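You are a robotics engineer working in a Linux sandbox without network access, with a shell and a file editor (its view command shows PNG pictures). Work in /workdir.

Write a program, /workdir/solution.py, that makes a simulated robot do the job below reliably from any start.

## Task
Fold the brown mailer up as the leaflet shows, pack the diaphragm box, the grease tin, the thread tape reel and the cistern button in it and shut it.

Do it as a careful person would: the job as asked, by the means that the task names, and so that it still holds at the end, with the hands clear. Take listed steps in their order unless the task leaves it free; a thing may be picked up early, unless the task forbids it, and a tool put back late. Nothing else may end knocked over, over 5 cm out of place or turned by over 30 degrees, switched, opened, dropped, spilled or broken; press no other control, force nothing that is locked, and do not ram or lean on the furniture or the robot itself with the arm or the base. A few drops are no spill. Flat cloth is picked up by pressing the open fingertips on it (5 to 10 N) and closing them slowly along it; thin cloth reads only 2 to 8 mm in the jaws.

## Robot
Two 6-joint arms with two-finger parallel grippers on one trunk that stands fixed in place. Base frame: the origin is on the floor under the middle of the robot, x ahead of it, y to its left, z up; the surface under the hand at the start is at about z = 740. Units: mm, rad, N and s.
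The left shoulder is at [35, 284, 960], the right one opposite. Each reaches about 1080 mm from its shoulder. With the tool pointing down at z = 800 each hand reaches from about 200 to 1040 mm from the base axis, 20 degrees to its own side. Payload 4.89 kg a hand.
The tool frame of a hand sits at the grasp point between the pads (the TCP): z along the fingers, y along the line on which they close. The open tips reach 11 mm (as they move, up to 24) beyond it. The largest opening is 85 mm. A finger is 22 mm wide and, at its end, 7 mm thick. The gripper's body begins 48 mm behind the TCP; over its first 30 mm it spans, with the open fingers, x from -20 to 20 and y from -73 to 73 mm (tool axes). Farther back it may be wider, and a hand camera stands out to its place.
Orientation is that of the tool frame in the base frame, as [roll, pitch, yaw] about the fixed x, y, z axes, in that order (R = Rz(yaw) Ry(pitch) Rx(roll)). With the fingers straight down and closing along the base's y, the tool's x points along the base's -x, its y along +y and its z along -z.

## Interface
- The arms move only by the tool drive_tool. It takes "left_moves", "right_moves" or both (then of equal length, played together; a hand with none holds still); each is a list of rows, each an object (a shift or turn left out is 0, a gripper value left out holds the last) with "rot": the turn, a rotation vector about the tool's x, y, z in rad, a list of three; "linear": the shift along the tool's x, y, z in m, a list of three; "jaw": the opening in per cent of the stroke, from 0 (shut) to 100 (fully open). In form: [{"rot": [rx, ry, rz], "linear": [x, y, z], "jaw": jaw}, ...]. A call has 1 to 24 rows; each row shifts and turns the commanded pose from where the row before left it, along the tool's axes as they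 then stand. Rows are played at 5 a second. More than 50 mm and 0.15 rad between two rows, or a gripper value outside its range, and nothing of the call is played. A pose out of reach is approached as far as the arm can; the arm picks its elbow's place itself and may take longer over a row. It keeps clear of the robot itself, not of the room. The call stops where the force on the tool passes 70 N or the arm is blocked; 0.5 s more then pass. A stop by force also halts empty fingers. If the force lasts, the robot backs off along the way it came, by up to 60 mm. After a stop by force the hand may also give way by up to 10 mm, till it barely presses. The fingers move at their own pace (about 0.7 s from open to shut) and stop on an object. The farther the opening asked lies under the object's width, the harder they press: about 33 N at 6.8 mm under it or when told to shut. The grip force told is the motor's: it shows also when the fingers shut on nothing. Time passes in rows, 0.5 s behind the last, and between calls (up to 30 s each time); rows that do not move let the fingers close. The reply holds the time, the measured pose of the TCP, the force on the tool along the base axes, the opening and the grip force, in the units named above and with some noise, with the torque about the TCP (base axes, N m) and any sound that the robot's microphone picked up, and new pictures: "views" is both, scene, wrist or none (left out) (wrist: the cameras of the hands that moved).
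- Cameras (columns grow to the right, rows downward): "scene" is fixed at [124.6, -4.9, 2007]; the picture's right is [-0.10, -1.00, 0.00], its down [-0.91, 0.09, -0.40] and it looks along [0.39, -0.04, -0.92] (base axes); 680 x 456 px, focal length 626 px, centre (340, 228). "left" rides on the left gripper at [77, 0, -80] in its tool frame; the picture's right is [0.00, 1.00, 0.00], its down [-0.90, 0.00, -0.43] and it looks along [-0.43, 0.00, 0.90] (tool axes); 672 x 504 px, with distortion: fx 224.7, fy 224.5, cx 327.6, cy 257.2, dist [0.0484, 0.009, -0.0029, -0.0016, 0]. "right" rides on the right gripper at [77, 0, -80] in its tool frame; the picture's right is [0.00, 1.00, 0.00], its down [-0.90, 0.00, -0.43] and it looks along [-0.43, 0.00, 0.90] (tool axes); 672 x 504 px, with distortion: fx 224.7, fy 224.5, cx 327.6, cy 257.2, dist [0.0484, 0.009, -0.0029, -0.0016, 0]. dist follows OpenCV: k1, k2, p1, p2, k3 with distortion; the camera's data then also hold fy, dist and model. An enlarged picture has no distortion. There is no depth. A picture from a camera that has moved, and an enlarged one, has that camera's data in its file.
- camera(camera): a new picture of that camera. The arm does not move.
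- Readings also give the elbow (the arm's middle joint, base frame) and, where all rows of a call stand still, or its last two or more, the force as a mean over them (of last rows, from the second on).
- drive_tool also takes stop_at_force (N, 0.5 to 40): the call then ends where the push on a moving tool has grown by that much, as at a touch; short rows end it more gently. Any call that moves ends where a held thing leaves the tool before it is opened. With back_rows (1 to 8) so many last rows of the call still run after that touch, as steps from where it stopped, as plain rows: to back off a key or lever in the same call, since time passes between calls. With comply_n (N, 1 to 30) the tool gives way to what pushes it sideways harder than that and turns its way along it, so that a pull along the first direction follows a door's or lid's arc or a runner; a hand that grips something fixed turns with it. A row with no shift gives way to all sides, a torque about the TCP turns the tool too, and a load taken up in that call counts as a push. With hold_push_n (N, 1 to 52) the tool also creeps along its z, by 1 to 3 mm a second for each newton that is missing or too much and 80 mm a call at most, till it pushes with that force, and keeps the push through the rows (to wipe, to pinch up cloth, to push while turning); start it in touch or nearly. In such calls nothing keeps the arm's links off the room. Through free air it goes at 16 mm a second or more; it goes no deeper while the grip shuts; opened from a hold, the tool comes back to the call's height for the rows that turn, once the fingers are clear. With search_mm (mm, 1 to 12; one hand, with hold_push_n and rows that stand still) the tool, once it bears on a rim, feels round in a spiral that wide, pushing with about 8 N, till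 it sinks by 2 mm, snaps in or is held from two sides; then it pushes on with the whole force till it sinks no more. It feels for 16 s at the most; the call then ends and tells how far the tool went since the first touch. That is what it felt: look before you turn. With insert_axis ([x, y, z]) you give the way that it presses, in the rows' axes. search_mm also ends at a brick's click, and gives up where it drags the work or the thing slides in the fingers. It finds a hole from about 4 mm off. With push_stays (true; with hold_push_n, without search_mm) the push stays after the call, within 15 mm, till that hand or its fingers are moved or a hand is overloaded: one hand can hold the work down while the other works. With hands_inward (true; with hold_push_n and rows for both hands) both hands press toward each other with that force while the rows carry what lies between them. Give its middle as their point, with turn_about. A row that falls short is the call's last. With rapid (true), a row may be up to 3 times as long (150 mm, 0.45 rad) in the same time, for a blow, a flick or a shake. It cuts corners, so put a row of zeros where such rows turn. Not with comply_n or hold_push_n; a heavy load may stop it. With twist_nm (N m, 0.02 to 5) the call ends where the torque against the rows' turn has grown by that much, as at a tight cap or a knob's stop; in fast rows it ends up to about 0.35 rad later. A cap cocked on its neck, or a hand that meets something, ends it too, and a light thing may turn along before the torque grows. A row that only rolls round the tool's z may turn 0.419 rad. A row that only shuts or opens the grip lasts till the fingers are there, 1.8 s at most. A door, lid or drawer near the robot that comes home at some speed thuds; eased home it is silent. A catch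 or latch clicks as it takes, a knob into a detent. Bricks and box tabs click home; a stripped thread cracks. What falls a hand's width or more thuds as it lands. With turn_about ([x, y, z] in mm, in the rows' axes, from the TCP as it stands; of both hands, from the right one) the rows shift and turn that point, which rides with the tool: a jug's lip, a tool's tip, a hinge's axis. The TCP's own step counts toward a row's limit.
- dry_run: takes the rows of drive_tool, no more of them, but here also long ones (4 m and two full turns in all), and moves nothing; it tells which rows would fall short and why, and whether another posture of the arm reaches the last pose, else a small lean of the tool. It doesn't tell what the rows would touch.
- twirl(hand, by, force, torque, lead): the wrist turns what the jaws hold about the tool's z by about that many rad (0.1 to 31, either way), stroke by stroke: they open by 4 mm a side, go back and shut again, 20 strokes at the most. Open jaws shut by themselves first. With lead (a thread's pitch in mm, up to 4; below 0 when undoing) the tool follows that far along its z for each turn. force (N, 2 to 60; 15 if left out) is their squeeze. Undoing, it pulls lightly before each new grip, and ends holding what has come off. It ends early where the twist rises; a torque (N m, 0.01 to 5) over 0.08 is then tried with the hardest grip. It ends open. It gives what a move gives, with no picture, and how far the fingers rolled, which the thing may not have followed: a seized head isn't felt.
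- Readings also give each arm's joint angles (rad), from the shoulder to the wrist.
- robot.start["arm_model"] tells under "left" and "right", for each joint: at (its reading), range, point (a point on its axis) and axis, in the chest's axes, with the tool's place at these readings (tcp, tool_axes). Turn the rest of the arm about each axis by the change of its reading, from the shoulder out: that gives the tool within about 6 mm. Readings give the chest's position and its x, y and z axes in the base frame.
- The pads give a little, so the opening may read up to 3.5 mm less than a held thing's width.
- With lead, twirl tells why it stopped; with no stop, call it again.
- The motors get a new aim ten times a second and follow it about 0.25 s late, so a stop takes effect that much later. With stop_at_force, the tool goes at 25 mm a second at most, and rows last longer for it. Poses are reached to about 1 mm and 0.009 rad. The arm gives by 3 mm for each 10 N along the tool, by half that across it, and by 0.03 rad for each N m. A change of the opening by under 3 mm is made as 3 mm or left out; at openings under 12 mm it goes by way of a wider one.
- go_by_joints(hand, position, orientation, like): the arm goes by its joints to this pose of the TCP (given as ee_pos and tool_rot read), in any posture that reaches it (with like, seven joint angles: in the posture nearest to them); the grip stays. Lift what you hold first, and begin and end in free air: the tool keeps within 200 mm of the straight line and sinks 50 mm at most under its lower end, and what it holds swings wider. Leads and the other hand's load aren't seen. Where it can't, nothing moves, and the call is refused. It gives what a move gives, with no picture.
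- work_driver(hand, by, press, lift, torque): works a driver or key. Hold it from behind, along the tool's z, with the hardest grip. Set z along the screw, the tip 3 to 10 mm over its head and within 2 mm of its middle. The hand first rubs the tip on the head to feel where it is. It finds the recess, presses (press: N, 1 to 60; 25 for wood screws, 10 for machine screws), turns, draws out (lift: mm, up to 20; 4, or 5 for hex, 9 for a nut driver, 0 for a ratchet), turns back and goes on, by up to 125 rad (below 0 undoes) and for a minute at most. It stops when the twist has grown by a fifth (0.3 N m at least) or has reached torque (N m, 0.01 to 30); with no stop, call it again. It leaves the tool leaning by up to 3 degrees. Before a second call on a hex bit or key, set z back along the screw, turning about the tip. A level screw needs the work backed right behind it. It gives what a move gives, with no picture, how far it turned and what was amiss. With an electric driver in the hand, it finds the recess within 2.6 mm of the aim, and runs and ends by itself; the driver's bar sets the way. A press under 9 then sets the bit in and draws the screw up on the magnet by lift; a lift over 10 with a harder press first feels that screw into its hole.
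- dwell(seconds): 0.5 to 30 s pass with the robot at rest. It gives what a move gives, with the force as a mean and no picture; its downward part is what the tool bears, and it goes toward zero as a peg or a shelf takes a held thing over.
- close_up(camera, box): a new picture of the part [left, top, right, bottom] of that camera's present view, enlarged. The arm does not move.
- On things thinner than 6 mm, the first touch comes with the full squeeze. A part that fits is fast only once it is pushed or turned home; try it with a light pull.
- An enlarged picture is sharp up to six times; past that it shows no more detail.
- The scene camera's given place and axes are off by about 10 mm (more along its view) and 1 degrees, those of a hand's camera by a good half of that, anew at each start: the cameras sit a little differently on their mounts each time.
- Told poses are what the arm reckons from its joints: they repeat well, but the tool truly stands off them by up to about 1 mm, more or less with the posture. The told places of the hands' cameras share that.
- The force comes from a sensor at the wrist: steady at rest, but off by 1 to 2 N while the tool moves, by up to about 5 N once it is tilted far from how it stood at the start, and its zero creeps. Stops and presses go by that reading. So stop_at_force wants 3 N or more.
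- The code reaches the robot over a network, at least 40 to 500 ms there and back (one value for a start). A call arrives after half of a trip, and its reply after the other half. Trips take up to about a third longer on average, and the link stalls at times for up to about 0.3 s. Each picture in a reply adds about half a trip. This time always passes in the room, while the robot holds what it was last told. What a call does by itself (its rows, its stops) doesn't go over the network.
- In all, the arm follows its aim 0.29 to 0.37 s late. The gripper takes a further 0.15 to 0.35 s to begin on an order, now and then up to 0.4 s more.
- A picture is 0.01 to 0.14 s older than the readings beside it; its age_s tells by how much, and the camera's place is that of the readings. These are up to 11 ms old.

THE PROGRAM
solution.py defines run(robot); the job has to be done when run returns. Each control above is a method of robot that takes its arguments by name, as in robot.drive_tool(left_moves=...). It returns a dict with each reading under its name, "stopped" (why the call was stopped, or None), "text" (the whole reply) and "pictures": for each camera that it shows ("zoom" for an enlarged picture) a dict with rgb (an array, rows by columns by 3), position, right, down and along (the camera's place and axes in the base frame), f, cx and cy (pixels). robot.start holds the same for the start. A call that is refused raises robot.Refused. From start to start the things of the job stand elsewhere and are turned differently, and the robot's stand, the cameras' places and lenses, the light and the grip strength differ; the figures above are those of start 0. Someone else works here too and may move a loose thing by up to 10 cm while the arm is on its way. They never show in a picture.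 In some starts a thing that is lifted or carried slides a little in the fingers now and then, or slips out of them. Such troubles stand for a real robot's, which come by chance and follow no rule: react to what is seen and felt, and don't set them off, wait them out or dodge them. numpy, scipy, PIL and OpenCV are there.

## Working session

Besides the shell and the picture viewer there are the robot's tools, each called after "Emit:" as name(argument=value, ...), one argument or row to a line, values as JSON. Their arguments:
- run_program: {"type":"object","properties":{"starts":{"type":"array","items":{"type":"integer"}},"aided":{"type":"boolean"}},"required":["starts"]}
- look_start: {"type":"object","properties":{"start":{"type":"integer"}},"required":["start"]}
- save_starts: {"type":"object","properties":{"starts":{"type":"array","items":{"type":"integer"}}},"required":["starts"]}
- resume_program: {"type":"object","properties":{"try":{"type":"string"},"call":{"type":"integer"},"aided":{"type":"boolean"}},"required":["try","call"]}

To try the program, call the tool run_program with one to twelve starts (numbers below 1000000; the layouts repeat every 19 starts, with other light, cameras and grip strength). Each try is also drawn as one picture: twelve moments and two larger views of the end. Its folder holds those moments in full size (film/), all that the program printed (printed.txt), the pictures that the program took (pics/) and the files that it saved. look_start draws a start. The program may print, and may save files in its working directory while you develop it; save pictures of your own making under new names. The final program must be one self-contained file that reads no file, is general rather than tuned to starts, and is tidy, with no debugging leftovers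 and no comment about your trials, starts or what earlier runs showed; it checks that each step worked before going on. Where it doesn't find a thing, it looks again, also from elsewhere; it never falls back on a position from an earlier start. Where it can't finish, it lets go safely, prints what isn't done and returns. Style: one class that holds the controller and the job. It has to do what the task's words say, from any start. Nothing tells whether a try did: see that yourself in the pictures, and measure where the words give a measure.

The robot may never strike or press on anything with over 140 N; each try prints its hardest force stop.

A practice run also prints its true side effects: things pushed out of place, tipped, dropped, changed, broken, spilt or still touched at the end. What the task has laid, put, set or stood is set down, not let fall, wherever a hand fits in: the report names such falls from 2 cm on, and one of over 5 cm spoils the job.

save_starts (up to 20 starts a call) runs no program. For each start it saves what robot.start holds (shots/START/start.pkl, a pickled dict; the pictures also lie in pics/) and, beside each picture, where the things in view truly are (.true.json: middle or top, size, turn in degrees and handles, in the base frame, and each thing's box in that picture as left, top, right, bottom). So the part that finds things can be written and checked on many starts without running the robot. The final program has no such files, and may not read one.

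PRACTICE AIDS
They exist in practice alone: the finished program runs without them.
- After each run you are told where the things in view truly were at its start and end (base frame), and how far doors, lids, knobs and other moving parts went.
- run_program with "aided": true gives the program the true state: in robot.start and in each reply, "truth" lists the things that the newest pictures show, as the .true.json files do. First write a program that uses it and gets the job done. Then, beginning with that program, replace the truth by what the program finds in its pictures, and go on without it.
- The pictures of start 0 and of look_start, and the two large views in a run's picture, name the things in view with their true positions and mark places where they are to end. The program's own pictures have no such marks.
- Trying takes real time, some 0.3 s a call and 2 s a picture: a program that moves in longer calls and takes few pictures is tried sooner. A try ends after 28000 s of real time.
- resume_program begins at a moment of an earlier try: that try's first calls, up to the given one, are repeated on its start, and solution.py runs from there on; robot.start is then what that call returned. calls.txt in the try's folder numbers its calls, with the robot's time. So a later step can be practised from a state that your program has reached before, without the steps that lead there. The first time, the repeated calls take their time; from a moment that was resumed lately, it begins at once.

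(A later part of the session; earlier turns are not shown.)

```bash
cd /workdir; sed -n 1,420p dev/main.py
```

```text
"""Folds the brown mailer, packs the four things into it and shuts it.

Lengths are in mm and angles in degrees. The table's frame has x to the robot's right, y ahead and z up
from the table top. The mailer's frame sits in the middle of its base with y toward the lid; the mailer
is folded at the table's front edge, where both frames are parallel and a finger can get under the card.
"""
import math
import re

import cv2
import numpy as np
from scipy.spatial.transform import Rotation as Rot


def vec(*values):
    return np.array(values, float)


def unit(v):
    return v / np.linalg.norm(v)


def sin(angle):
    return math.sin(math.radians(angle))


def cos(angle):
    return math.cos(math.radians(angle))


def wrap(angle):
    return (angle + 180) % 360 - 180


def turn(axis, angle):
    return Rot.from_rotvec(axis * math.radians(angle)).as_matrix()


def oblong(x0, x1, y0, y1):
    return [(x0, y0), (x1, y0), (x1, y1), (x0, y1)]


X, Y, Z = np.eye(3)
HANDS = ('left', 'right')
SIDES = (-1, 1)
TABLE_ORIGIN, TABLE_AXES = vec(0, 0, 740), turn(Z, -90)
SHOULDERS = {'left': vec(-420, 60, 220), 'right': vec(420, 60, 220)}
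WORK_X, OVER_EDGE = -50., 56.5

BOX, TIN, REEL, BUTTON = 'diaphragm box', 'grease tin', 'thread tape reel', 'cistern button'
WIDTH = {BOX: 44, TIN: 45, REEL: 52, BUTTON: 50}
HEIGHT = {BOX: 19, TIN: 19, REEL: 17, BUTTON: 19}
OUTLINE_LEVEL = {BOX: 19, TIN: 18, REEL: 15, BUTTON: 15}
BOX_LENGTH = 56
STACKS = {BOX: (-36, None), TIN: (-36, BOX), REEL: (33, None), BUTTON: (33, REEL)}
PACKING_LEAN = 12

CARD = 3.
MIDDLE = vec(0, 75, 0)
EAR = [(89.8, 59.6), (138, 59.6), (141.8, 63.5), (141.8, 86), (117, 100.5), (89.8, 102.5)]
WING = [(81.9, 106.5), (88, 107.8), (94, 111.2), (100.8, 117.8), (107.5, 127), (114, 138.5), (120.5, 152),
        (120.5, 193), (81.9, 207)]
LINING = [(148.1, 53.5), (193.5, 51), (195.8, 39), (195.8, 20), (193.7, 17)]
FLAP = [(77, 214), (77, 233.5), (75.5, 242), (71.2, 248.5), (64, 253.8), (55.8, 255.4)]


def blank_panels():
    """The panels of the flat blank: the panel each hangs on, a point of its crease, its axis and its outline."""
    panels = {'base': (None, 0 * X, X, oblong(-93.3, 93.3, -56.5, 56.5)),
              'front': ('base', -56.5 * Y, -X, oblong(-89.8, 89.8, -104.4, -56.5)),
              'back': ('base', 56.5 * Y, X, oblong(-89.8, 89.8, 56.5, 104.4)),
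              'lid': ('back', 104.4 * Y, X, oblong(-81.9, 81.9, 104.4, 214)),
              'flap': ('lid', 214 * Y, X, FLAP + [(-x, y) for x, y in FLAP[::-1]])}
    for hand, side in zip(HANDS, SIDES):
        for name, parent, crease, outline in (
                ('front ear', 'front', 89.8, [(x, -y) for x, y in EAR]),
                ('back ear', 'back', 89.8, EAR),
                ('wing', 'lid', 81.9, WING),
                ('wall', 'base', 93.3, oblong(93.3, 141.3, -58, 58)),
                ('top', hand + ' wall', 141.3, oblong(141.3, 148.1, -53.7, 53.7)),
                ('lining', hand + ' top', 148.1, LINING + [(x, -y) for x, y in LINING[::-1]])):
            panels[f'{hand} {name}'] = parent, side * crease * X, -side * Y, [(side * x, y) for x, y in outline]
    return {name: (parent, crease + CARD / 2 * Z, axis, np.c_[outline, np.zeros(len(outline))])
            for name, (parent, crease, axis, outline) in panels.items()}


def rim_points():
    """Points along all panel edges: their panel, place, direction along the edge and way out of the panel."""
    rows = []
    for index, (_, _, _, outline) in enumerate(PANELS.values()):
        for a, b in zip(outline, np.roll(outline, -1, 0)):
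            along, count = unit(b - a), round((np.linalg.norm(b - a) - 3) / 6)
            out = np.cross(along, Z) * np.sign(np.cross(along, Z) @ (a - outline.mean(0)))
            rows += [(index, *((a + b) / 2 + along * 6 * (k - (count - 1) / 2)), *along, *out) for k in range(count)]
    rows = np.array(rows)
    return rows[:, 0].astype(int), rows[:, 1:4], rows[:, 4:7], rows[:, 7:]


PANELS = blank_panels()
RIM = rim_points()


def panel_frames(shape):
    """Origin and axes of each panel for a shape: the mailer's x, y and yaw, and each panel's fold angle."""
    frames = {'base': (vec(shape['x'], shape['y'], 0), turn(Z, shape['yaw']))}
    for name, (parent, crease, axis, _) in list(PANELS.items())[1:]:
        (p, R), fold = frames[parent], turn(axis, shape[name])
        frames[name] = p + R @ (crease - fold @ crease), R @ fold
    return frames


def placed(shape, panel, points):
    """Where points of the flat blank, each on its panel, are on the table."""
    p, R = map(np.array, zip(*panel_frames(shape).values()))
    return p[panel] + np.einsum('nij,nj->ni', R[panel], points)


def attitude(spin=0., side=0., back=0.):
    """Tool axes: fingers down and camera in front, then spun about z and leant toward +x and +y."""
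    return turn(X, -back) @ turn(Y, side) @ turn(Z, spin) @ np.array([[0, -1, 0], [-1, 0, 0], [0, 0, -1.]])


def tip_length(width):
    """How far the fingertips reach beyond the TCP at this opening."""
    return math.sqrt(57.5 ** 2 - (width / 2 - 5.7) ** 2) - 33


def against(point, normal, R):
    """Tip place at which the outermost corner of the shut fingers touches a face at point."""
    return np.asarray(point, float) + normal * (11 * abs(normal @ R[:, 0]) + 7.5 * abs(normal @ R[:, 1]))


def spare_reach(hand, tip, R):
    """How much farther the arm could stretch than this pose on the table needs."""
    wrist = tip - 266 * R[:, 2] - SHOULDERS[hand]
    return 900 - math.sqrt(max(0, wrist @ wrist - 133 ** 2))


def drawn_in(hand, tip, R):
    while spare_reach(hand, tip, R) < 15:
        tip = tip + 10 * unit((SHOULDERS[hand] - tip) * (1, 1, 0))
    return tip


def sample(image, pixels):
    flat = pixels.reshape(-1, 1, 2).astype(np.float32)
    parts = [cv2.remap(image, part, None, cv2.INTER_LINEAR) for part in np.split(flat, range(30000, len(flat), 30000))]
    return np.concatenate(parts).reshape(pixels.shape[:-1] + image.shape[2:])


def correlate(image, template):
    return cv2.filter2D(np.float32(image), -1, np.float32(template), borderType=cv2.BORDER_CONSTANT)


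class MailerPacker:
    def __init__(self, robot):
        self.robot = robot
        self.now = robot.start
        self.aim = {hand: self.measured(hand) for hand in HANDS}
        self.jaw = {hand: min(85., self.now[hand + '_grip_width']) for hand in HANDS}
        self.origin, self.axes = 0 * Z, np.eye(3)
        self.mounts = {hand: np.zeros(6) for hand in HANDS}
        self.carrying = None
        self.clicks = 0
        self.edge = None
        self.shape = None
        self.things = {}

    # ---------------------------------------------------------------- moving

    def measured(self, hand):
        R = Rot.from_euler('xyz', self.now[hand + '_tool_rot']).as_matrix()
        return TABLE_AXES.T @ (self.now[hand + '_ee_pos'] - TABLE_ORIGIN), TABLE_AXES.T @ R

    def use_table_frame(self):
        self.origin, self.axes = 0 * Z, np.eye(3)

    def use_mailer_frame(self):
        self.origin, self.axes = panel_frames(self.shape)['base']

    def tip(self, hand):
        """The middle between the fingertips and the tool's axes, as commanded, in the frame in use."""
        p, R = self.aim[hand]
        return self.axes.T @ (p + R[:, 2] * tip_length(self.jaw[hand]) - self.origin), self.axes.T @ R

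    def play(self, steps, **options):
        """One drive call through the given (TCP, axes, opening) of each hand; tells why it stopped."""
        moves = {}
        for hand, poses in steps.items():
            (p0, R0), rows = self.aim[hand], []
            for p, R, width in poses:
                rows.append({'linear': (R0.T @ (p - p0) / 1000).tolist(),
                             'rot': Rot.from_matrix(R0.T @ R).as_rotvec().tolist()})
                if width != self.jaw[hand]:
                    rows[-1]['jaw'], self.jaw[hand] = width / .85, width
                p0, R0 = p, R
            moves[hand + '_moves'], self.aim[hand] = rows, (p0, R0)
        self.now = self.robot.drive_tool(**moves, **options)
        self.clicks += self.now['text'].count('click')
        stopped = self.now['stopped'] or ('out of reach' if 'out of reach' in self.now['text'] else None)
        if stopped:
            self.aim.update({hand: self.measured(hand) for hand in steps})
        return stopped

    def move(self, left=None, right=None, speed=200., rate=40., **options):
        """Follows paths of (tip, axes or None[, opening]), two of them in step; False if ended by a touch."""
        paths = {hand: path for hand, path in zip(HANDS, (left, right)) if path}
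        at = {hand: self.tip(hand) + (self.jaw[hand],) for hand in paths}
        steps, total = {hand: [] for hand in paths}, 0
        for index in range(max(map(len, paths.values()))):
            goals, count = {}, 1
            for hand, path in paths.items():
                (p0, R0, width0), (p, R, *width) = at[hand], path[min(index, len(path) - 1)]
                goals[hand] = np.asarray(p, float), R0 if R is None else R, width[0] if width else width0
                way, angle = np.linalg.norm(p - p0), Rot.from_matrix(R0.T @ goals[hand][1]).magnitude()
                count = max(count, 5 * way / speed, (way + 25 * angle) / 36, 5 * math.degrees(angle) / rate)
            count = math.ceil(count - 1e-6)
            for hand, (p, R, width) in goals.items():
                p0, R0, width0 = at[hand]
                spin = Rot.from_matrix(R0.T @ R).as_rotvec()
                for k in np.arange(1, count + 1) / count:
                    axes = self.axes @ R0 @ Rot.from_rotvec(spin * k).as_matrix()
                    length = tip_length(width0) * (1 - k) + tip_length(width) * k
                    steps[hand].append((self.origin + self.axes @ (p0 + (p - p0) * k) - axes[:, 2] * length, axes, width))
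            at.update(goals)
            total += count
        done = 0
        while done < total:
            stopped = self.play({hand: poses[done:done + 24] for hand, poses in steps.items()}, **options)
            if not stopped:
                done += 24
            elif 'left the tool' in stopped and not self.carrying:
                done += int(re.search(r'row (\d+)|$', stopped).group(1) or 1) - 1
            elif 'stop_at_force' in options and 'left the tool' not in stopped and 'reach' not in stopped:
                return False
            else:
                raise RuntimeError(stopped)
        return True

    def go(self, hand, *path, **options):
        return self.move(**{hand: path}, **options)

    def grip(self, hand, width):
        self.play({hand: [self.aim[hand] + (width,)]})
        return self.now[hand + '_grip_width']

    def wait(self, seconds):
        self.now = self.robot.dwell(seconds=seconds)
        self.clicks += self.now['text'].count('click')

    def press(self, hand, point, force):
        """Lowers the fingertips, which hover over point, till the arm has given enough to press with this force."""
        R, idle, depth = self.tip(hand)[1], self.now[hand + '_force'][2], force / 4.5
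        for _ in range(3):
            self.go(hand, (against(point, Z, R) - depth * Z, R), speed=35)
            felt = self.now[hand + '_force'][2] - idle
            if felt > .88 * force:
                break
            depth = min(force / 1.4, depth + (force - felt) / max(2.4, felt / depth))

    def hover(self, poses):
        """Takes both shut hands to (tip, axes) poses over the table, drawn in as far as their reach needs."""
        self.use_table_frame()
        paths = []
        for hand, (tip, R) in zip(HANDS, poses):
            here, held = self.tip(hand)
            here[2] = max(here[2], tip[2] - 40)
            paths.append([(drawn_in(hand, here, held), held), (drawn_in(hand, tip, R), R, 0)])
        self.move(*paths)

    def withdraw(self):
        """Sets down what is carried, lets go of the card and draws both hands back along their fingers."""
        self.use_table_frame()
        for hand in HANDS:
            try:
                if self.carrying == hand and self.now[hand + '_grip_width'] > 30:
                    self.go(hand, (self.tip(hand)[0] * (1, 1, 0) + 3 * Z, None), speed=25, stop_at_force=4)
            except RuntimeError as error:
                print('Setting down:', error)
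        self.carrying = None
        for hand in HANDS:
            self.aim[hand] = self.measured(hand)
            width = self.now[hand + '_grip_width']
            if width > 1.5 and self.now[hand + '_grasp_force'] > 5:
                self.grip(hand, min(85, width + 16))
            tip, R = self.tip(hand)
            if tip[2] < 130:
                self.go(hand, (tip - 70 * R[:, 2], None), ((tip - 70 * R[:, 2]) * (1, 1, 0) + 200 * Z, None), speed=100)

    def attempt(self, what, action, *arguments):
        """Does an action and tells whether it ran through; if not, the hands are drawn back."""
        try:
            action(*arguments)
        except RuntimeError as error:
            print(f'{what}:', error)
            self.withdraw()
            return False
        return True

    # ---------------------------------------------------------------- seeing

    def prepare(self, hand, picture, width):
        """A hand camera's picture, white-balanced, with its card colour and the part that the fingers leave free."""
        free = np.zeros(picture['rgb'].shape[:2], np.float32)
        free[3:-3, 3:-3] = 1
        if width < 5:
            finger = [(0, 255), (40, 255), (70, 312), (370, 504), (0, 504)]
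        else:
            finger = [(0, 350), (.85 * width, 350), (.8 * width, 262), (150, 262), (170, 315), (370, 400), (370, 504), (0, 504)]
        for side in SIDES:
            cv2.fillPoly(free, [np.int32(np.multiply(finger, (side, 1)) + (picture['cx'], 0))], 0)
        rgb = cv2.GaussianBlur(picture['rgb'].astype(np.float32), (0, 0), .7)
        tints = (rgb + 1) / (rgb[..., 1:2] + 1)
        grey = (free > 0) & (rgb[..., 1] > 40) & (abs(tints[..., 0] / tints[..., 2] - 1) < .25)
        if grey.any():
            rgb /= np.median(tints[grey], 0)
        brown = rgb[..., 0] - rgb[..., 2]
        return dict(picture, hand=hand, rgb=rgb, free=free, brown=brown, card=brown / (rgb[..., 0] + 15),
                    position=TABLE_AXES.T @ (picture['position'] - TABLE_ORIGIN),
                    axes=np.array([picture[key] for key in ('right', 'down', 'along')]) @ TABLE_AXES)

    def look(self, *hands):
        self.play({hand: [self.aim[hand] + (self.jaw[hand],)] for hand in hands}, views='wrist')
        return [self.prepare(hand, self.now['pictures'][hand], self.jaw[hand]) for hand in hands]

    def look_from(self, centre, x, y, z, spin=0, side=0, back=0):
        """Pictures from both hands, which stand at mirrored poses about centre."""
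        self.hover([(centre + (s * x, y, z), attitude(s * spin, s * side, back)) for s in SIDES])
        return self.look(*HANDS)

    def project(self, view, points, mounts=None):
        mount = (mounts or self.mounts)[view['hand']]
        local = ((points - view['position']) @ view['axes'].T - mount[:3]) @ Rot.from_rotvec(np.radians(mount[3:])).as_matrix()
        depth = np.maximum(local[..., 2], .2 * np.hypot(local[..., 0], local[..., 1]) + 1)
        x, y = local[..., 0] / depth, local[..., 1] / depth
        k1, k2, p1, p2, k3 = view['dist']
        r2 = x * x + y * y
        gain = 1 + r2 * (k1 + r2 * (k2 + r2 * k3))
        return np.stack([view['cx'] + view['f'] * (x * gain + 2 * p1 * x * y + p2 * (r2 + 2 * x * x)),
                         view['cy'] + view['fy'] * (y * gain + p1 * (r2 + 2 * y * y) + 2 * p2 * x * y)], -1)

    def lay_out(self, views, image_of, xs, ys, z):
        """An image of each view laid out on a level grid, and where each view sees that grid."""
        grid = np.stack(np.broadcast_arrays(xs[:, None], ys, z), -1)
        pixels = [self.project(view, grid) for view in views]
        return (np.array([sample(image_of(view), p) for view, p in zip(views, pixels)]),
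                np.array([sample(view['free'], p) > .99 for view, p in zip(views, pixels)]))

    def silhouette(self, view, shape):
        mask = np.zeros(view['free'].shape, np.uint8)
        for (p, R), (_, _, _, outline) in zip(panel_frames(shape).values(), PANELS.values()):
            corners = self.project(view, p + np.vstack([outline, outline + CARD * Z]) @ R.T)
            cv2.fillConvexPoly(mask, cv2.convexHull(np.int32(16 * np.clip(corners, -2000, 2000))), 1, shift=4)
        return mask

    def scan(self, views, shape, ranges):
        """Varies one quantity of the shape after the other so that its silhouettes cover the card best."""
        votes = [np.clip(view['card'] * 20 - 3.5, -1, 1) * view['free'] for view in views]
        for name, values in ranges:
            trials = [{**shape, name: float(value)} for value in values]
            scores = [sum(cv2.mean(vote * self.silhouette(view, trial))[0] for view, vote in zip(views, votes))
                      - 1e-6 * abs(trial[name] - shape[name]) for trial in trials]
            shape = trials[int(np.argmax(scores))]
        return shape

    def match_rim(self, view, shape, reach):
        """Looks for the card's border within reach pixels of each point of the expected silhouette."""
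        panel, point, along, out = RIM
        low, high, ahead, beyond = (self.project(view, placed(shape, panel, point + step))
                                    for step in (0, CARD * Z, along, out + CARD / 2 * Z))
        normal = (ahead - low)[:, ::-1] * (1, -1)
        normal /= np.linalg.norm(normal, axis=1, keepdims=True) + 1e-9
        normal *= np.where(np.sum(normal * (beyond - (low + high) / 2), 1) < 0, -1, 1)[:, None]
        upper = np.sum(normal * (high - low), 1, keepdims=True) > 0
        pixel = np.where(upper, high, low)
        steps = np.arange(-reach - 3, reach + 3.1, .5)
        line = pixel[:, None] + steps[:, None] * normal[:, None]
        mask = np.float32(self.silhouette(view, shape))
        keep = (sample(mask, pixel + 3 * normal) + sample(mask, pixel + 6 * normal) == 0) & (sample(view['free'], line).min(1) > .99)
        brown, card = sample(view['brown'], line), sample(view['card'], line)
        drop = (brown[:, 4:-8] - brown[:, 8:-4]) * (card[:, :-12] > .2) * (card[:, 12:] < .14)
        best = drop.argmax(1)
        slope = np.maximum(0, -np.take_along_axis(np.diff(brown), best[:, None] + np.arange(1, 11), 1)) ** 2
        offset = steps[best + 1] + .25 + .5 * (slope @ np.arange(10)) / (slope.sum(1) + 1e-9)
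        match = dict(panel=panel, point=point + CARD * Z * upper, normal=normal, found=drop.max(1) > 5,
                     pixel=pixel + offset[:, None] * normal)
        return {key: values[keep] for key, values in match.items()}

    def fit(self, views, shape, spread, calibrate=False):
        """Fits the quantities in spread, and on demand the cameras' mounts, to the card's border in the views.

        Returns the shape and the share of its silhouette that was found in the pictures."""
        names = list(spread)
        prior = np.r_[[shape[name] for name in names], np.zeros(12 * calibrate)]
        scale = np.r_[list(spread.values()), [5, 5, 8, .6, .6, .6] * 2 * calibrate]
        state = prior.copy()

        def unpack(state):
            mounts = dict(zip(HANDS, state[-12:].reshape(2, 6))) if calibrate else self.mounts
            return {**shape, **dict(zip(names, state))}, mounts

        def misses(state):
            trial, mounts = unpack(state)
            return np.concatenate([np.sum((self.project(view, placed(trial, m['panel'], m['point']), mounts) - m['pixel']) * m['normal'], 1)
                                   for view, m in zip(views, matches)])

        for reach in (14, 10, 6, 4, 3, 3):
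            trial, self.mounts = unpack(state)
            matches = [self.match_rim(view, trial, reach) for view in views]
            found, miss = np.concatenate([m['found'] for m in matches]), misses(state)
            slopes = 100 * np.array([misses(state + .01 * step) - miss for step in np.eye(len(state))]).T
            change = np.zeros(len(state))
            for width in (reach / 2, reach / 3, reach / 4, reach / 4):
                weight = found / (1 + ((miss + slopes @ change) / width) ** 2) ** 2 / 4
                change = np.linalg.solve(slopes.T * weight @ slopes + np.diag(scale ** -2.),
                                         (prior - state) / scale ** 2 - slopes.T @ (weight * miss))
            state = state + change
        shape, self.mounts = unpack(state)
        return shape, np.sum(found & (abs(miss) < 2)) / max(40, len(miss))
```

```bash
cd /workdir; sed -n 420,800p dev/main.py
```

```text
    def search_blank(self, views):
        """The rough pose of the flat blank anywhere on the table."""
        xs, ys = np.arange(-600., 600, 4), np.arange(150., 1250, 4)
        card, seen = self.lay_out(views, lambda view: np.float32(view['card'] > .2), xs, ys, CARD)
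        votes = ((2 * card - 1) * seen).sum(0) / np.maximum(1, seen.sum(0))
        best = -np.inf,
        for yaw in range(-180, 180, 4):
            inside = np.zeros((131, 131), np.uint8)
            for _, _, _, outline in PANELS.values():
                cv2.fillPoly(inside, [np.int32(((outline - MIDDLE) @ turn(Z, yaw).T)[:, 1::-1] * 4 + 65 * 16)], 1, shift=4)
            template = 2. * inside - cv2.dilate(inside, np.ones((11, 11), np.uint8))
            _, score, _, (column, row) = cv2.minMaxLoc(correlate(votes, template))
            best = max(best, (score, yaw, xs[row], ys[column]))
        x, y, _ = vec(*best[2:], 0) - turn(Z, best[1]) @ MIDDLE
        return {**dict.fromkeys(PANELS, 0.), 'x': x, 'y': y, 'yaw': float(best[1])}

    def search_edge(self, views):
        """The y of the table's front edge: its wooden face seen from in front, a step in colour from behind."""
        xs, ys = np.arange(-360., 360, 4), np.arange(270., 760, .5)
        images, seen = self.lay_out(views, lambda view: np.log(view['rgb'] + 10), xs, ys, 0)
        step = (images[:, :, :-8] - images[:, :, 8:]).reshape(len(views), 18, 10, -1, 3).mean(2)
        seen = (seen[:, :, :-8] & seen[:, :, 8:]).reshape(len(views), 18, 10, -1).all(2)
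        ys = ys[4:-4]
        in_front = np.array([view['position'][1] < ys - 30 for view in views])[:, None]
        votes = np.tanh(np.where(in_front, step[..., 0] - step[..., 2], np.linalg.norm(step, axis=3)) / .3) * seen
        score = (votes.sum(0) / (seen.sum(0) + .5)).mean(0)
        return ys[score.argmax()] if score.max() > .25 else None

    @staticmethod
    def tint(name, rgb):
        """How much each pixel has of the thing's own colour; for the button, of any colour."""
        r, g, b = np.moveaxis(rgb, -1, 0)
        amount = {REEL: r - g - abs(g - b), TIN: 2 * g - b - r, BOX: b - r, BUTTON: 2 * np.ptp(rgb, axis=-1)}[name]
        return np.clip(7 * amount / (rgb.max(-1) + 15) - 1.4, 0, 1)

    def match_thing(self, name, views, centre, span, cell):
        """Score, place and turn of the best match for a thing's top within span of centre, on centre's level."""
        half = int(44 / cell)
        xs, ys = (c + cell * np.arange(-half - s // cell, half + s // cell + 1) for c, s in zip(centre, span))
        images, seen = self.lay_out(views, lambda view: view['rgb'], xs, ys, centre[2] + OUTLINE_LEVEL[name])
        edges, colour, total = 0, 0, .02
        for view, image, visible in zip(views, images, seen):
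            x, y, z = view['position']
            weight = cv2.erode(np.uint8(visible), np.ones((5, 5))) * (9e4 / ((xs[:, None] - x) ** 2 + (ys - y) ** 2 + (z - 20) ** 2)) ** 2
            level = cv2.GaussianBlur(np.log(image + 10), (0, 0), .8)
            slope = (cv2.Sobel(level, -1, 0, 1) + 1j * cv2.Sobel(level, -1, 1, 0)) / (8 * cell)
            edges = edges + weight * (slope ** 2).sum(2) / ((abs(slope) ** 2).sum(2) + .0012 / cell)
            colour, total = colour + weight * self.tint(name, image), total + weight
        edges, colour = edges / total, colour / total
        u, v = np.mgrid[-half:half + 1, -half:half + 1] * cell
        best = -np.inf,
        for yaw in np.arange(0, 180, 3 * cell) if name == BOX else [0.]:
            if name == BOX:
                a, b = abs(u * cos(yaw) + v * sin(yaw)) - BOX_LENGTH / 2, abs(v * cos(yaw) - u * sin(yaw)) - WIDTH[name] / 2
                outside, normal = np.maximum(a, b), math.radians(yaw) + np.pi / 2 * (b > a)
            else:
                outside, normal = np.hypot(u, v) - WIDTH[name] / 2, np.arctan2(v, u)
            line = np.exp(-(outside / max(1., .6 * cell)) ** 2)
            score = (correlate(edges.real, line * np.cos(2 * normal)) + correlate(edges.imag, line * np.sin(2 * normal))) / line.sum()
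            share = correlate(colour, (outside < -1) / np.sum(outside < -1))
            score *= np.clip({BUTTON: 1.3 - 3 * share, BOX: 8 * share}.get(name, 2 * share), 0, 1)
            _, peak, _, (column, row) = cv2.minMaxLoc(score[half:-half, half:-half])
            best = max(best, (peak, xs[half + row], ys[half + column], yaw))
        return best[0], vec(best[1], best[2], centre[2]), best[3]

    def spot(self, name, views, centres=None, span=(600, 290)):
        """Notes where a thing lies if the views show it near one of the centres, else anywhere on the table."""
        score, place, yaw = max((self.match_thing(name, views, centre, span, 2.) for centre in centres or [vec(0, self.edge + 300, 0)]),
                                key=lambda match: match[0])
        if score > .45:
            score, place, yaw = self.match_thing(name, views, place, (5, 5), .7)
        if score > .5:
            self.things[name] = place, yaw
        return score > .5

    # ---------------------------------------------------------------- finding

    def survey(self):
        """Finds the blank, calibrates the hand cameras on its outline, and finds the edge and the things."""
        for attempt in range(3):
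            centre = vec(40 * attempt, -20 * attempt, 20 * attempt)
            views = self.look_from(centre, 200, 380, 260) + self.look_from(centre, 230, 700, 310)
            self.shape = self.search_blank(views)
            views += self.look_from(self.middle(), 150, -20, 230, spin=90) + self.look_from(self.middle(), 150, 20, 230)
            self.shape, agreement = self.fit(views, self.search_blank(views), dict(x=50, y=50, yaw=20), calibrate=True)
            self.edge = self.search_edge(views)
            if agreement > .85 and self.edge:
                break
        else:
            raise RuntimeError("the blank or the table's edge was not found")
        for name in WIDTH:
            if not self.spot(name, views):
                self.find(name)

    def find(self, name):
        """Looks round the table for a thing."""
        centre = vec(WORK_X, self.edge, 0)
        for x, y, z, side, back in ((200, 170, 270, 0, 0), (400, 170, 270, 0, 0), (380, 310, 300, 0, -15),
                                    (160, 310, 320, 0, -15), (380, 30, 270, 0, 0), (420, 250, 270, -15, 0)):
            if self.spot(name, self.look_from(centre, x, y, z, 0, side, back)):
                return
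        raise RuntimeError(f'the {name} was not found')

    def flat(self):
        return not any(self.shape[name] for name in PANELS)

    def middle(self):
        origin, axes = panel_frames(self.shape)['base']
        return origin + axes @ MIDDLE

    def observe(self, *ranges):
        """Measures the mailer's pose and its folds; ranges holds (panel, angles) for folds that may have changed."""
        folds = {name: 6 if name in dict(ranges) else 2 for name in list(PANELS)[1:] if self.shape[name] or name in dict(ranges)}
        flat = not folds
        for raised in (0, 70):
            centre = self.middle() - 30 * Y if flat else vec(self.shape['x'], self.shape['y'], 0)
            ready = [[(centre + (s * 185, -15, 170), attitude(0, s * 22), 0)] for s in SIDES]
            self.use_table_frame()
            if not flat:
                self.move(*ready)
            views = self.look_from(centre, 190, 60, 215 + raised, side=22)
            if not flat:
                self.move(*ready)
            shape = self.scan(views, self.shape, ranges)
            for step in (0, 4, 12):
                for steps in (step * np.arange(-9, 10), step / 2 * np.arange(-5, 6)) if step else ():
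                    moves = [('x', shape['x'] + steps), ('y', shape['y'] + steps), ('yaw', shape['yaw'] + steps / 3)]
                    shape = self.scan(views, shape, moves + list(ranges))
                fitted, agreement = self.fit(views, shape, dict(x=20, y=20, yaw=10, **folds))
                if agreement > .7:
                    self.shape = fitted
                    self.use_mailer_frame()
                    return views
            if flat:
                self.shape = self.search_blank(views)
        raise RuntimeError('the mailer was not recognised')

    # ---------------------------------------------------------------- taking and setting down

    def clearance(self, name, tip, R, width):
        """The least room between the open hand at a thing and the other things or the mailer."""
        fingers = [tip + s * (width / 2 + 7) * R[:, 1] for s in SIDES]
        room = [np.linalg.norm((finger - place)[:2]) - 12 - (35 if other == BOX else WIDTH[other] / 2)
                for other, (place, _) in self.things.items() if other != name and place[2] + HEIGHT[other] > tip[2]
                for finger in fingers]
        card = placed(self.shape, *RIM[:2])
        card = card[card[:, 2] > 8]
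        balls = [((0, s * y, -z), radius) for s in SIDES for y, z, radius in ((width / 2 + 6, 25, 12), (50, 80, 22))]
        for centre, radius in balls + [((70, 0, -110), 35), ((0, 0, -160), 62)]:
            room += list(np.linalg.norm(card - tip - R @ centre, axis=1) - radius)
        return min(room, default=99)

    def choose_grasp(self, name, leans, lengthwise):
        """Hand, axes and width of the best grasp that is within reach, or None."""
        place, yaw = self.things[name]
        hand = HANDS[int(place[0] > WORK_X)]
        away = place - SHOULDERS[hand]
        facing = math.degrees(math.atan2(-away[0], away[1]))
        if name == BOX:
            ways = [(wrap(yaw + 90 * k), WIDTH[BOX] if k % 2 else BOX_LENGTH) for k in range(4) if k % 2 or lengthwise]
        else:
            ways = [(spin, WIDTH[name]) for spin in range(-90, 91, 15)]
        best, least = None, np.inf
        for spin, width in ways:
            for lean in leans:
                R = turn(Z, spin) @ attitude(back=-lean)
                room = self.clearance(name, place + 7 * Z, R, width + 22)
                cost = abs(spin - facing / 2) / 10 + lean + width + 5 * max(0, 12 - room)
                if abs(spin) <= 105 and room > -3 and spare_reach(hand, place + 7 * Z, R) > 0 and cost < least:
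                    best, least = (hand, R, width), cost
        return best

    def pick(self, name, depth, leans, lengthwise=False):
        """Takes a thing with the fingertips depth above its foot; gives hand and width, or None for no grasp."""
        for _ in range(6):
            grasp = self.choose_grasp(name, leans, lengthwise)
            if not grasp:
                return None
            (hand, R, width), (place, yaw) = grasp, self.things[name]
            self.approach(hand, place, R, width + 22)
            if not self.spot(name, self.look(hand), [place], (120, 120)):
                self.find(name)
                continue
            if np.linalg.norm(self.things[name][0] - place) > 10 or abs(wrap(2 * (self.things[name][1] - yaw))) > 20:
                continue
            R, place = turn(Z, wrap(2 * (self.things[name][1] - yaw)) / 2) @ R, self.things[name][0]
            self.go(hand, (place + 50 * Z, R), (place + 27 * Z, R))
            if self.go(hand, (place + depth * Z, R), speed=25, stop_at_force=7):
                self.go(hand, (place + depth * Z, R, width + 4))
                if abs(self.grip(hand, width - 8) - width + 1) < 3.5:
                    self.carrying = hand
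                    return hand, width
                self.grip(hand, width + 22)
            self.go(hand, (place + 75 * Z, R), speed=100)
        raise RuntimeError(f'the {name} could not be taken')

    def approach(self, hand, place, R, width):
        """Brings one open hand over a place on the table, round the mailer, and the other out of its way."""
        self.use_table_frame()
        paths = []
        for other, side in zip(HANDS, SIDES):
            here = self.tip(other)[0]
            path = [((here[0], here[1], max(here[2], 75)), None)]
            if other == hand:
                path += [(place + 75 * Z + max(0, here[2] - 130) * Z, R, width), (place + 75 * Z, R)]
            elif side * (here[0] - place[0]) < 330:
                path += [((place[0] + side * 340, self.edge + 100, 220), attitude())]
            paths.append(path)
        self.move(*paths)

    def check_held(self, name, hand, width):
        if abs(self.now[hand + '_grip_width'] - width + 1) > 4.5:
            raise RuntimeError(f'the {name} slipped out')

    def set_down(self, name, hand, width, tip):
        """Lowers the held thing till it touches, with the fingertips near tip, and opens the hand."""
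        self.go(hand, (tip + 10 * Z, None), speed=80)
        self.check_held(name, hand, width)
        self.go(hand, (tip - 5 * Z, None), speed=10, stop_at_force=4)
        self.carrying = None
        self.go(hand, (self.tip(hand)[0] + .5 * Z, None))
        self.grip(hand, width + 8)

    def in_the_way(self, places):
        """Which places the blank sweeps over on its way to the edge, or the hands need for folding."""
        near = abs(places[:, 0] - WORK_X) < 270
        if self.flat():
            rim = np.vstack([RIM[1][::3], [(x, y, 0) for x, y in oblong(-160, 160, -75, 75)]]) - MIDDLE
            for middle, yaw in self.blank_route():
                near |= np.linalg.norm(places[:, None] - middle - rim @ turn(Z, yaw).T, axis=2).min(1) < 62
        return near

    def park(self, name):
        """Sets a thing aside where it is out of the way and easy to take."""
        for _ in range(4):
            try:
                held = self.pick(name, 5, (PACKING_LEAN, 20, 28), lengthwise=True)
                if not held:
                    break
                (hand, width), start = held, self.things[name][0]
                tip, R = self.tip(hand)
                side = SIDES[HANDS.index(hand)]
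                spots = np.array([(WORK_X + side * x, self.edge + y, 0) for x in range(290, 560, 10) for y in range(70, 291, 10)])
                cost = np.linalg.norm(spots - start, axis=1) + abs(spots[:, 0] - WORK_X) / 2
                for shift in (0, 12 * X, -12 * X, 12 * Y, -12 * Y):
                    cost += 1000 * self.in_the_way(spots + shift)
                for other, (place, _) in self.things.items():
                    cost += 50 * (other != name) * np.maximum(0, 98 - np.linalg.norm(spots - place, axis=1))
                spot = spots[cost.argmin()]
                spin = math.degrees(math.atan2(-R[1, 1], -R[0, 1]))
                self.go(hand, (tip + 30 * Z, R), speed=100)
                self.go(hand, ((tip[0], min(tip[1], self.edge + 300), tip[2] + 30), R), (spot + 35 * Z, turn(Z, -spin) @ R), speed=160)
                self.set_down(name, hand, width, spot + 5 * Z)
                self.things[name] = spot, self.things[name][1] - spin
                self.go(hand, (spot + 75 * Z, None, width + 22))
                if self.spot(name, self.look(hand), [spot], (30, 30)):
                    return
            except RuntimeError as error:
                print(f'Setting the {name} aside:', error)
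                self.withdraw()
        raise RuntimeError(f'the {name} could not be set aside')

    # ---------------------------------------------------------------- bringing the blank to the edge

    def blank_route(self):
        """The blank's middle and yaw, step by step: toward the edge, along it, round, and out over it."""
        (x, y, _), yaw = self.middle(), wrap(self.shape['yaw'] - 15) + 15
        turning = WORK_X + 2 * max(0, self.edge - 530) * (yaw < -85), self.edge + 150
        stations = vec((x, y, yaw), (x, turning[1], yaw), (*turning, yaw), (*turning, 0), (WORK_X, self.edge + OVER_EDGE + MIDDLE[1], 0))
        return [(vec(x, y, 0), yaw) for a, b in zip(stations, stations[1:])
                for x, y, yaw in np.linspace(a, b, 1 + math.ceil(max(abs(b - a) / (20, 20, 5))))[1:]]

    def shove(self, holds, route):
        """Sets each shut hand against the card's edge at a hold (tip, way out, axes) and takes it along a route."""
        shape, start = self.shape, self.middle()
        self.move(*[[(p + out + 110 * Z, R, 0)] for p, out, R in holds], rate=42)
        if self.flat():
            self.shape, agreement = self.fit(self.look(*HANDS), shape, dict(x=10, y=10, yaw=5))
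            moved, self.shape = np.linalg.norm(self.middle() - start), shape
            if agreement < .6 or moved > 4:
                return
        holds = [(against(p + .7 * Z, Z, R), out, R) for p, out, R in holds]
        self.move(*[[(p + out + 8 * Z, R)] for p, out, R in holds])
        self.move(*[[(p + out, R), (p, R)] for p, out, R in holds], speed=40)
        self.use_table_frame()
        self.move(*[[(middle + turn(Z, yaw) @ (p - MIDDLE), turn(Z, yaw) @ R) for middle, yaw in route] for p, _, R in holds], speed=110)
        middle, yaw = route[-1]
        x, y, _ = middle - turn(Z, yaw) @ MIDDLE
        self.shape = {**shape, 'x': x, 'y': y, 'yaw': wrap(yaw)}
        self.use_mailer_frame()
        self.move(*[[(p + out / 3 + z * Z, R) for z in (0, 110)] for p, out, R in holds])

    def draw_blank_in(self):
        """Presses on the blank with one hand and draws it nearer, for when it lies too far off for both."""
        start, R = self.middle() - 50 * Y + CARD * Z, attitude(back=-25)
        hand = HANDS[int(start[0] > 0)]
        self.approach(hand, start, R, 0)
        self.go(hand, (start + 15 * Z, R))
        self.press(hand, start, 10)
        end = self.tip(hand)[0] - 70 * Y
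        self.go(hand, (end, R), speed=50)
        self.go(hand, (end + 100 * Z, R))

    def turn_blank(self):
        """Holds the blank between two diagonally opposite notches and takes it as far as the arms allow.

        The hold is loose where the fingers turn it by the short ears instead of the long linings."""
        self.use_mailer_frame()
        route, best, least = self.blank_route(), None, np.inf
        yaw = route[0][1]
        for x, y in oblong(-1, 1, -1, 1):
            notch, out = vec(150.3 * x, 65.7 * y, 0), vec(11 * x, 11 * y, 0)
            slant = wrap(math.degrees(math.atan2(notch[1], notch[0])) + yaw)
            spare = min(spare_reach(hand, self.origin + self.axes @ (notch + out) * s, attitude()) for hand, s in zip(HANDS, SIDES))
            loose = x * y * yaw < 0
            part = [(middle, angle) for middle, angle in route
                    if abs(slant + angle - yaw) <= max(71, abs(slant)) + .1 and abs(angle) >= loose * min(28, abs(yaw) - .1)]
            cost = abs(part[-1][1]) + loose
            if abs(slant) < 76 and spare > 0 and cost < least:
                R = attitude(spin=0 if cos((yaw + part[-1][1]) / 2) > 0 else 180)
                best, least = ([(s * notch, s * out, R) for s in SIDES], part), cost
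        if best:
            self.shove(*best)
        else:
            self.draw_blank_in()

    def square_up(self, play=3):
        """Pushes the two linings till the front wall's crease lies on the table's edge, within play."""
        for _ in range(4):
            self.use_mailer_frame()
            goal = vec(self.middle()[0], self.edge + OVER_EDGE + MIDDLE[1], 0)
            ways = vec(*[self.edge + OVER_EDGE - (self.origin + self.axes @ (s * 174, 0, 0))[1] for s in SIDES])
            if abs(ways.mean()) < play and abs(ways[1] - ways[0]) < 4 * play:
                return
            ends = np.where(ways + .35 * ways[::-1] > 0, -1, 1)
            self.shove([(vec(s * 174, end * 63.2, 0), 12 * end * Y, attitude(0, s * 12)) for s, end in zip(SIDES, ends)], [(goal, 0.)])
            self.observe()
        raise RuntimeError("the mailer could not be set square at the table's edge")

    def place_blank(self):
        for _ in range(14):
            blocking = [name for name, (place, _) in self.things.items() if self.in_the_way(place[None])[0]]
            for name in blocking:
                self.park(name)
            if not blocking:
                if abs(wrap(self.shape['yaw'])) < 20 and abs(self.middle()[0] - WORK_X) < 20:
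                    return self.square_up()
                self.attempt('Turning the blank', self.turn_blank)
            views = self.observe()
            for name in WIDTH:
                self.spot(name, views)
        raise RuntimeError("the blank could not be brought to the table's edge")

    # ---------------------------------------------------------------- folding the tray

    def achieve(self, what, action, ranges, done):
        """Does a folding step, again and harder if need be, until the measured shape says that it is done."""
        for attempt in range(3):
            self.use_mailer_frame()
            self.attempt(what, action, attempt)
            self.observe(*ranges)
            if done(self.shape):
                return
        raise RuntimeError(f'{what} did not work')

    def unpin(self, hand):
        x, y, _ = self.tip(hand)[0]
        self.go(hand, ((x, y, 15), None), ((x, y - 12, 100), None))

    @staticmethod
    def behind_lid(angle, x=None, reach=None):
        """The right fingertip behind the back wall and the lid when these stand at angle."""
        R = attitude(-90, np.interp(angle, (50, 100), (55, 20)), np.interp(angle, (25, 80, 95, 140), (0, 36, 36, 0)))
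        x = np.interp(angle, (20, 70, 100, 115), (104, 92, 40, 20)) if x is None else x
        reach = np.interp(angle, (70, 100, 120, 140), (112, 100, 95, 42)) if reach is None else reach
        out = vec(0, sin(angle), -cos(angle))
        return against(vec(x, 56.5 + reach * cos(angle), 1.5 + reach * sin(angle)) + 1.5 * out, out, R), R

    def way_from_lid(self):
        return [self.behind_lid(80, 70, 90), self.behind_lid(65, 110, 100),
```

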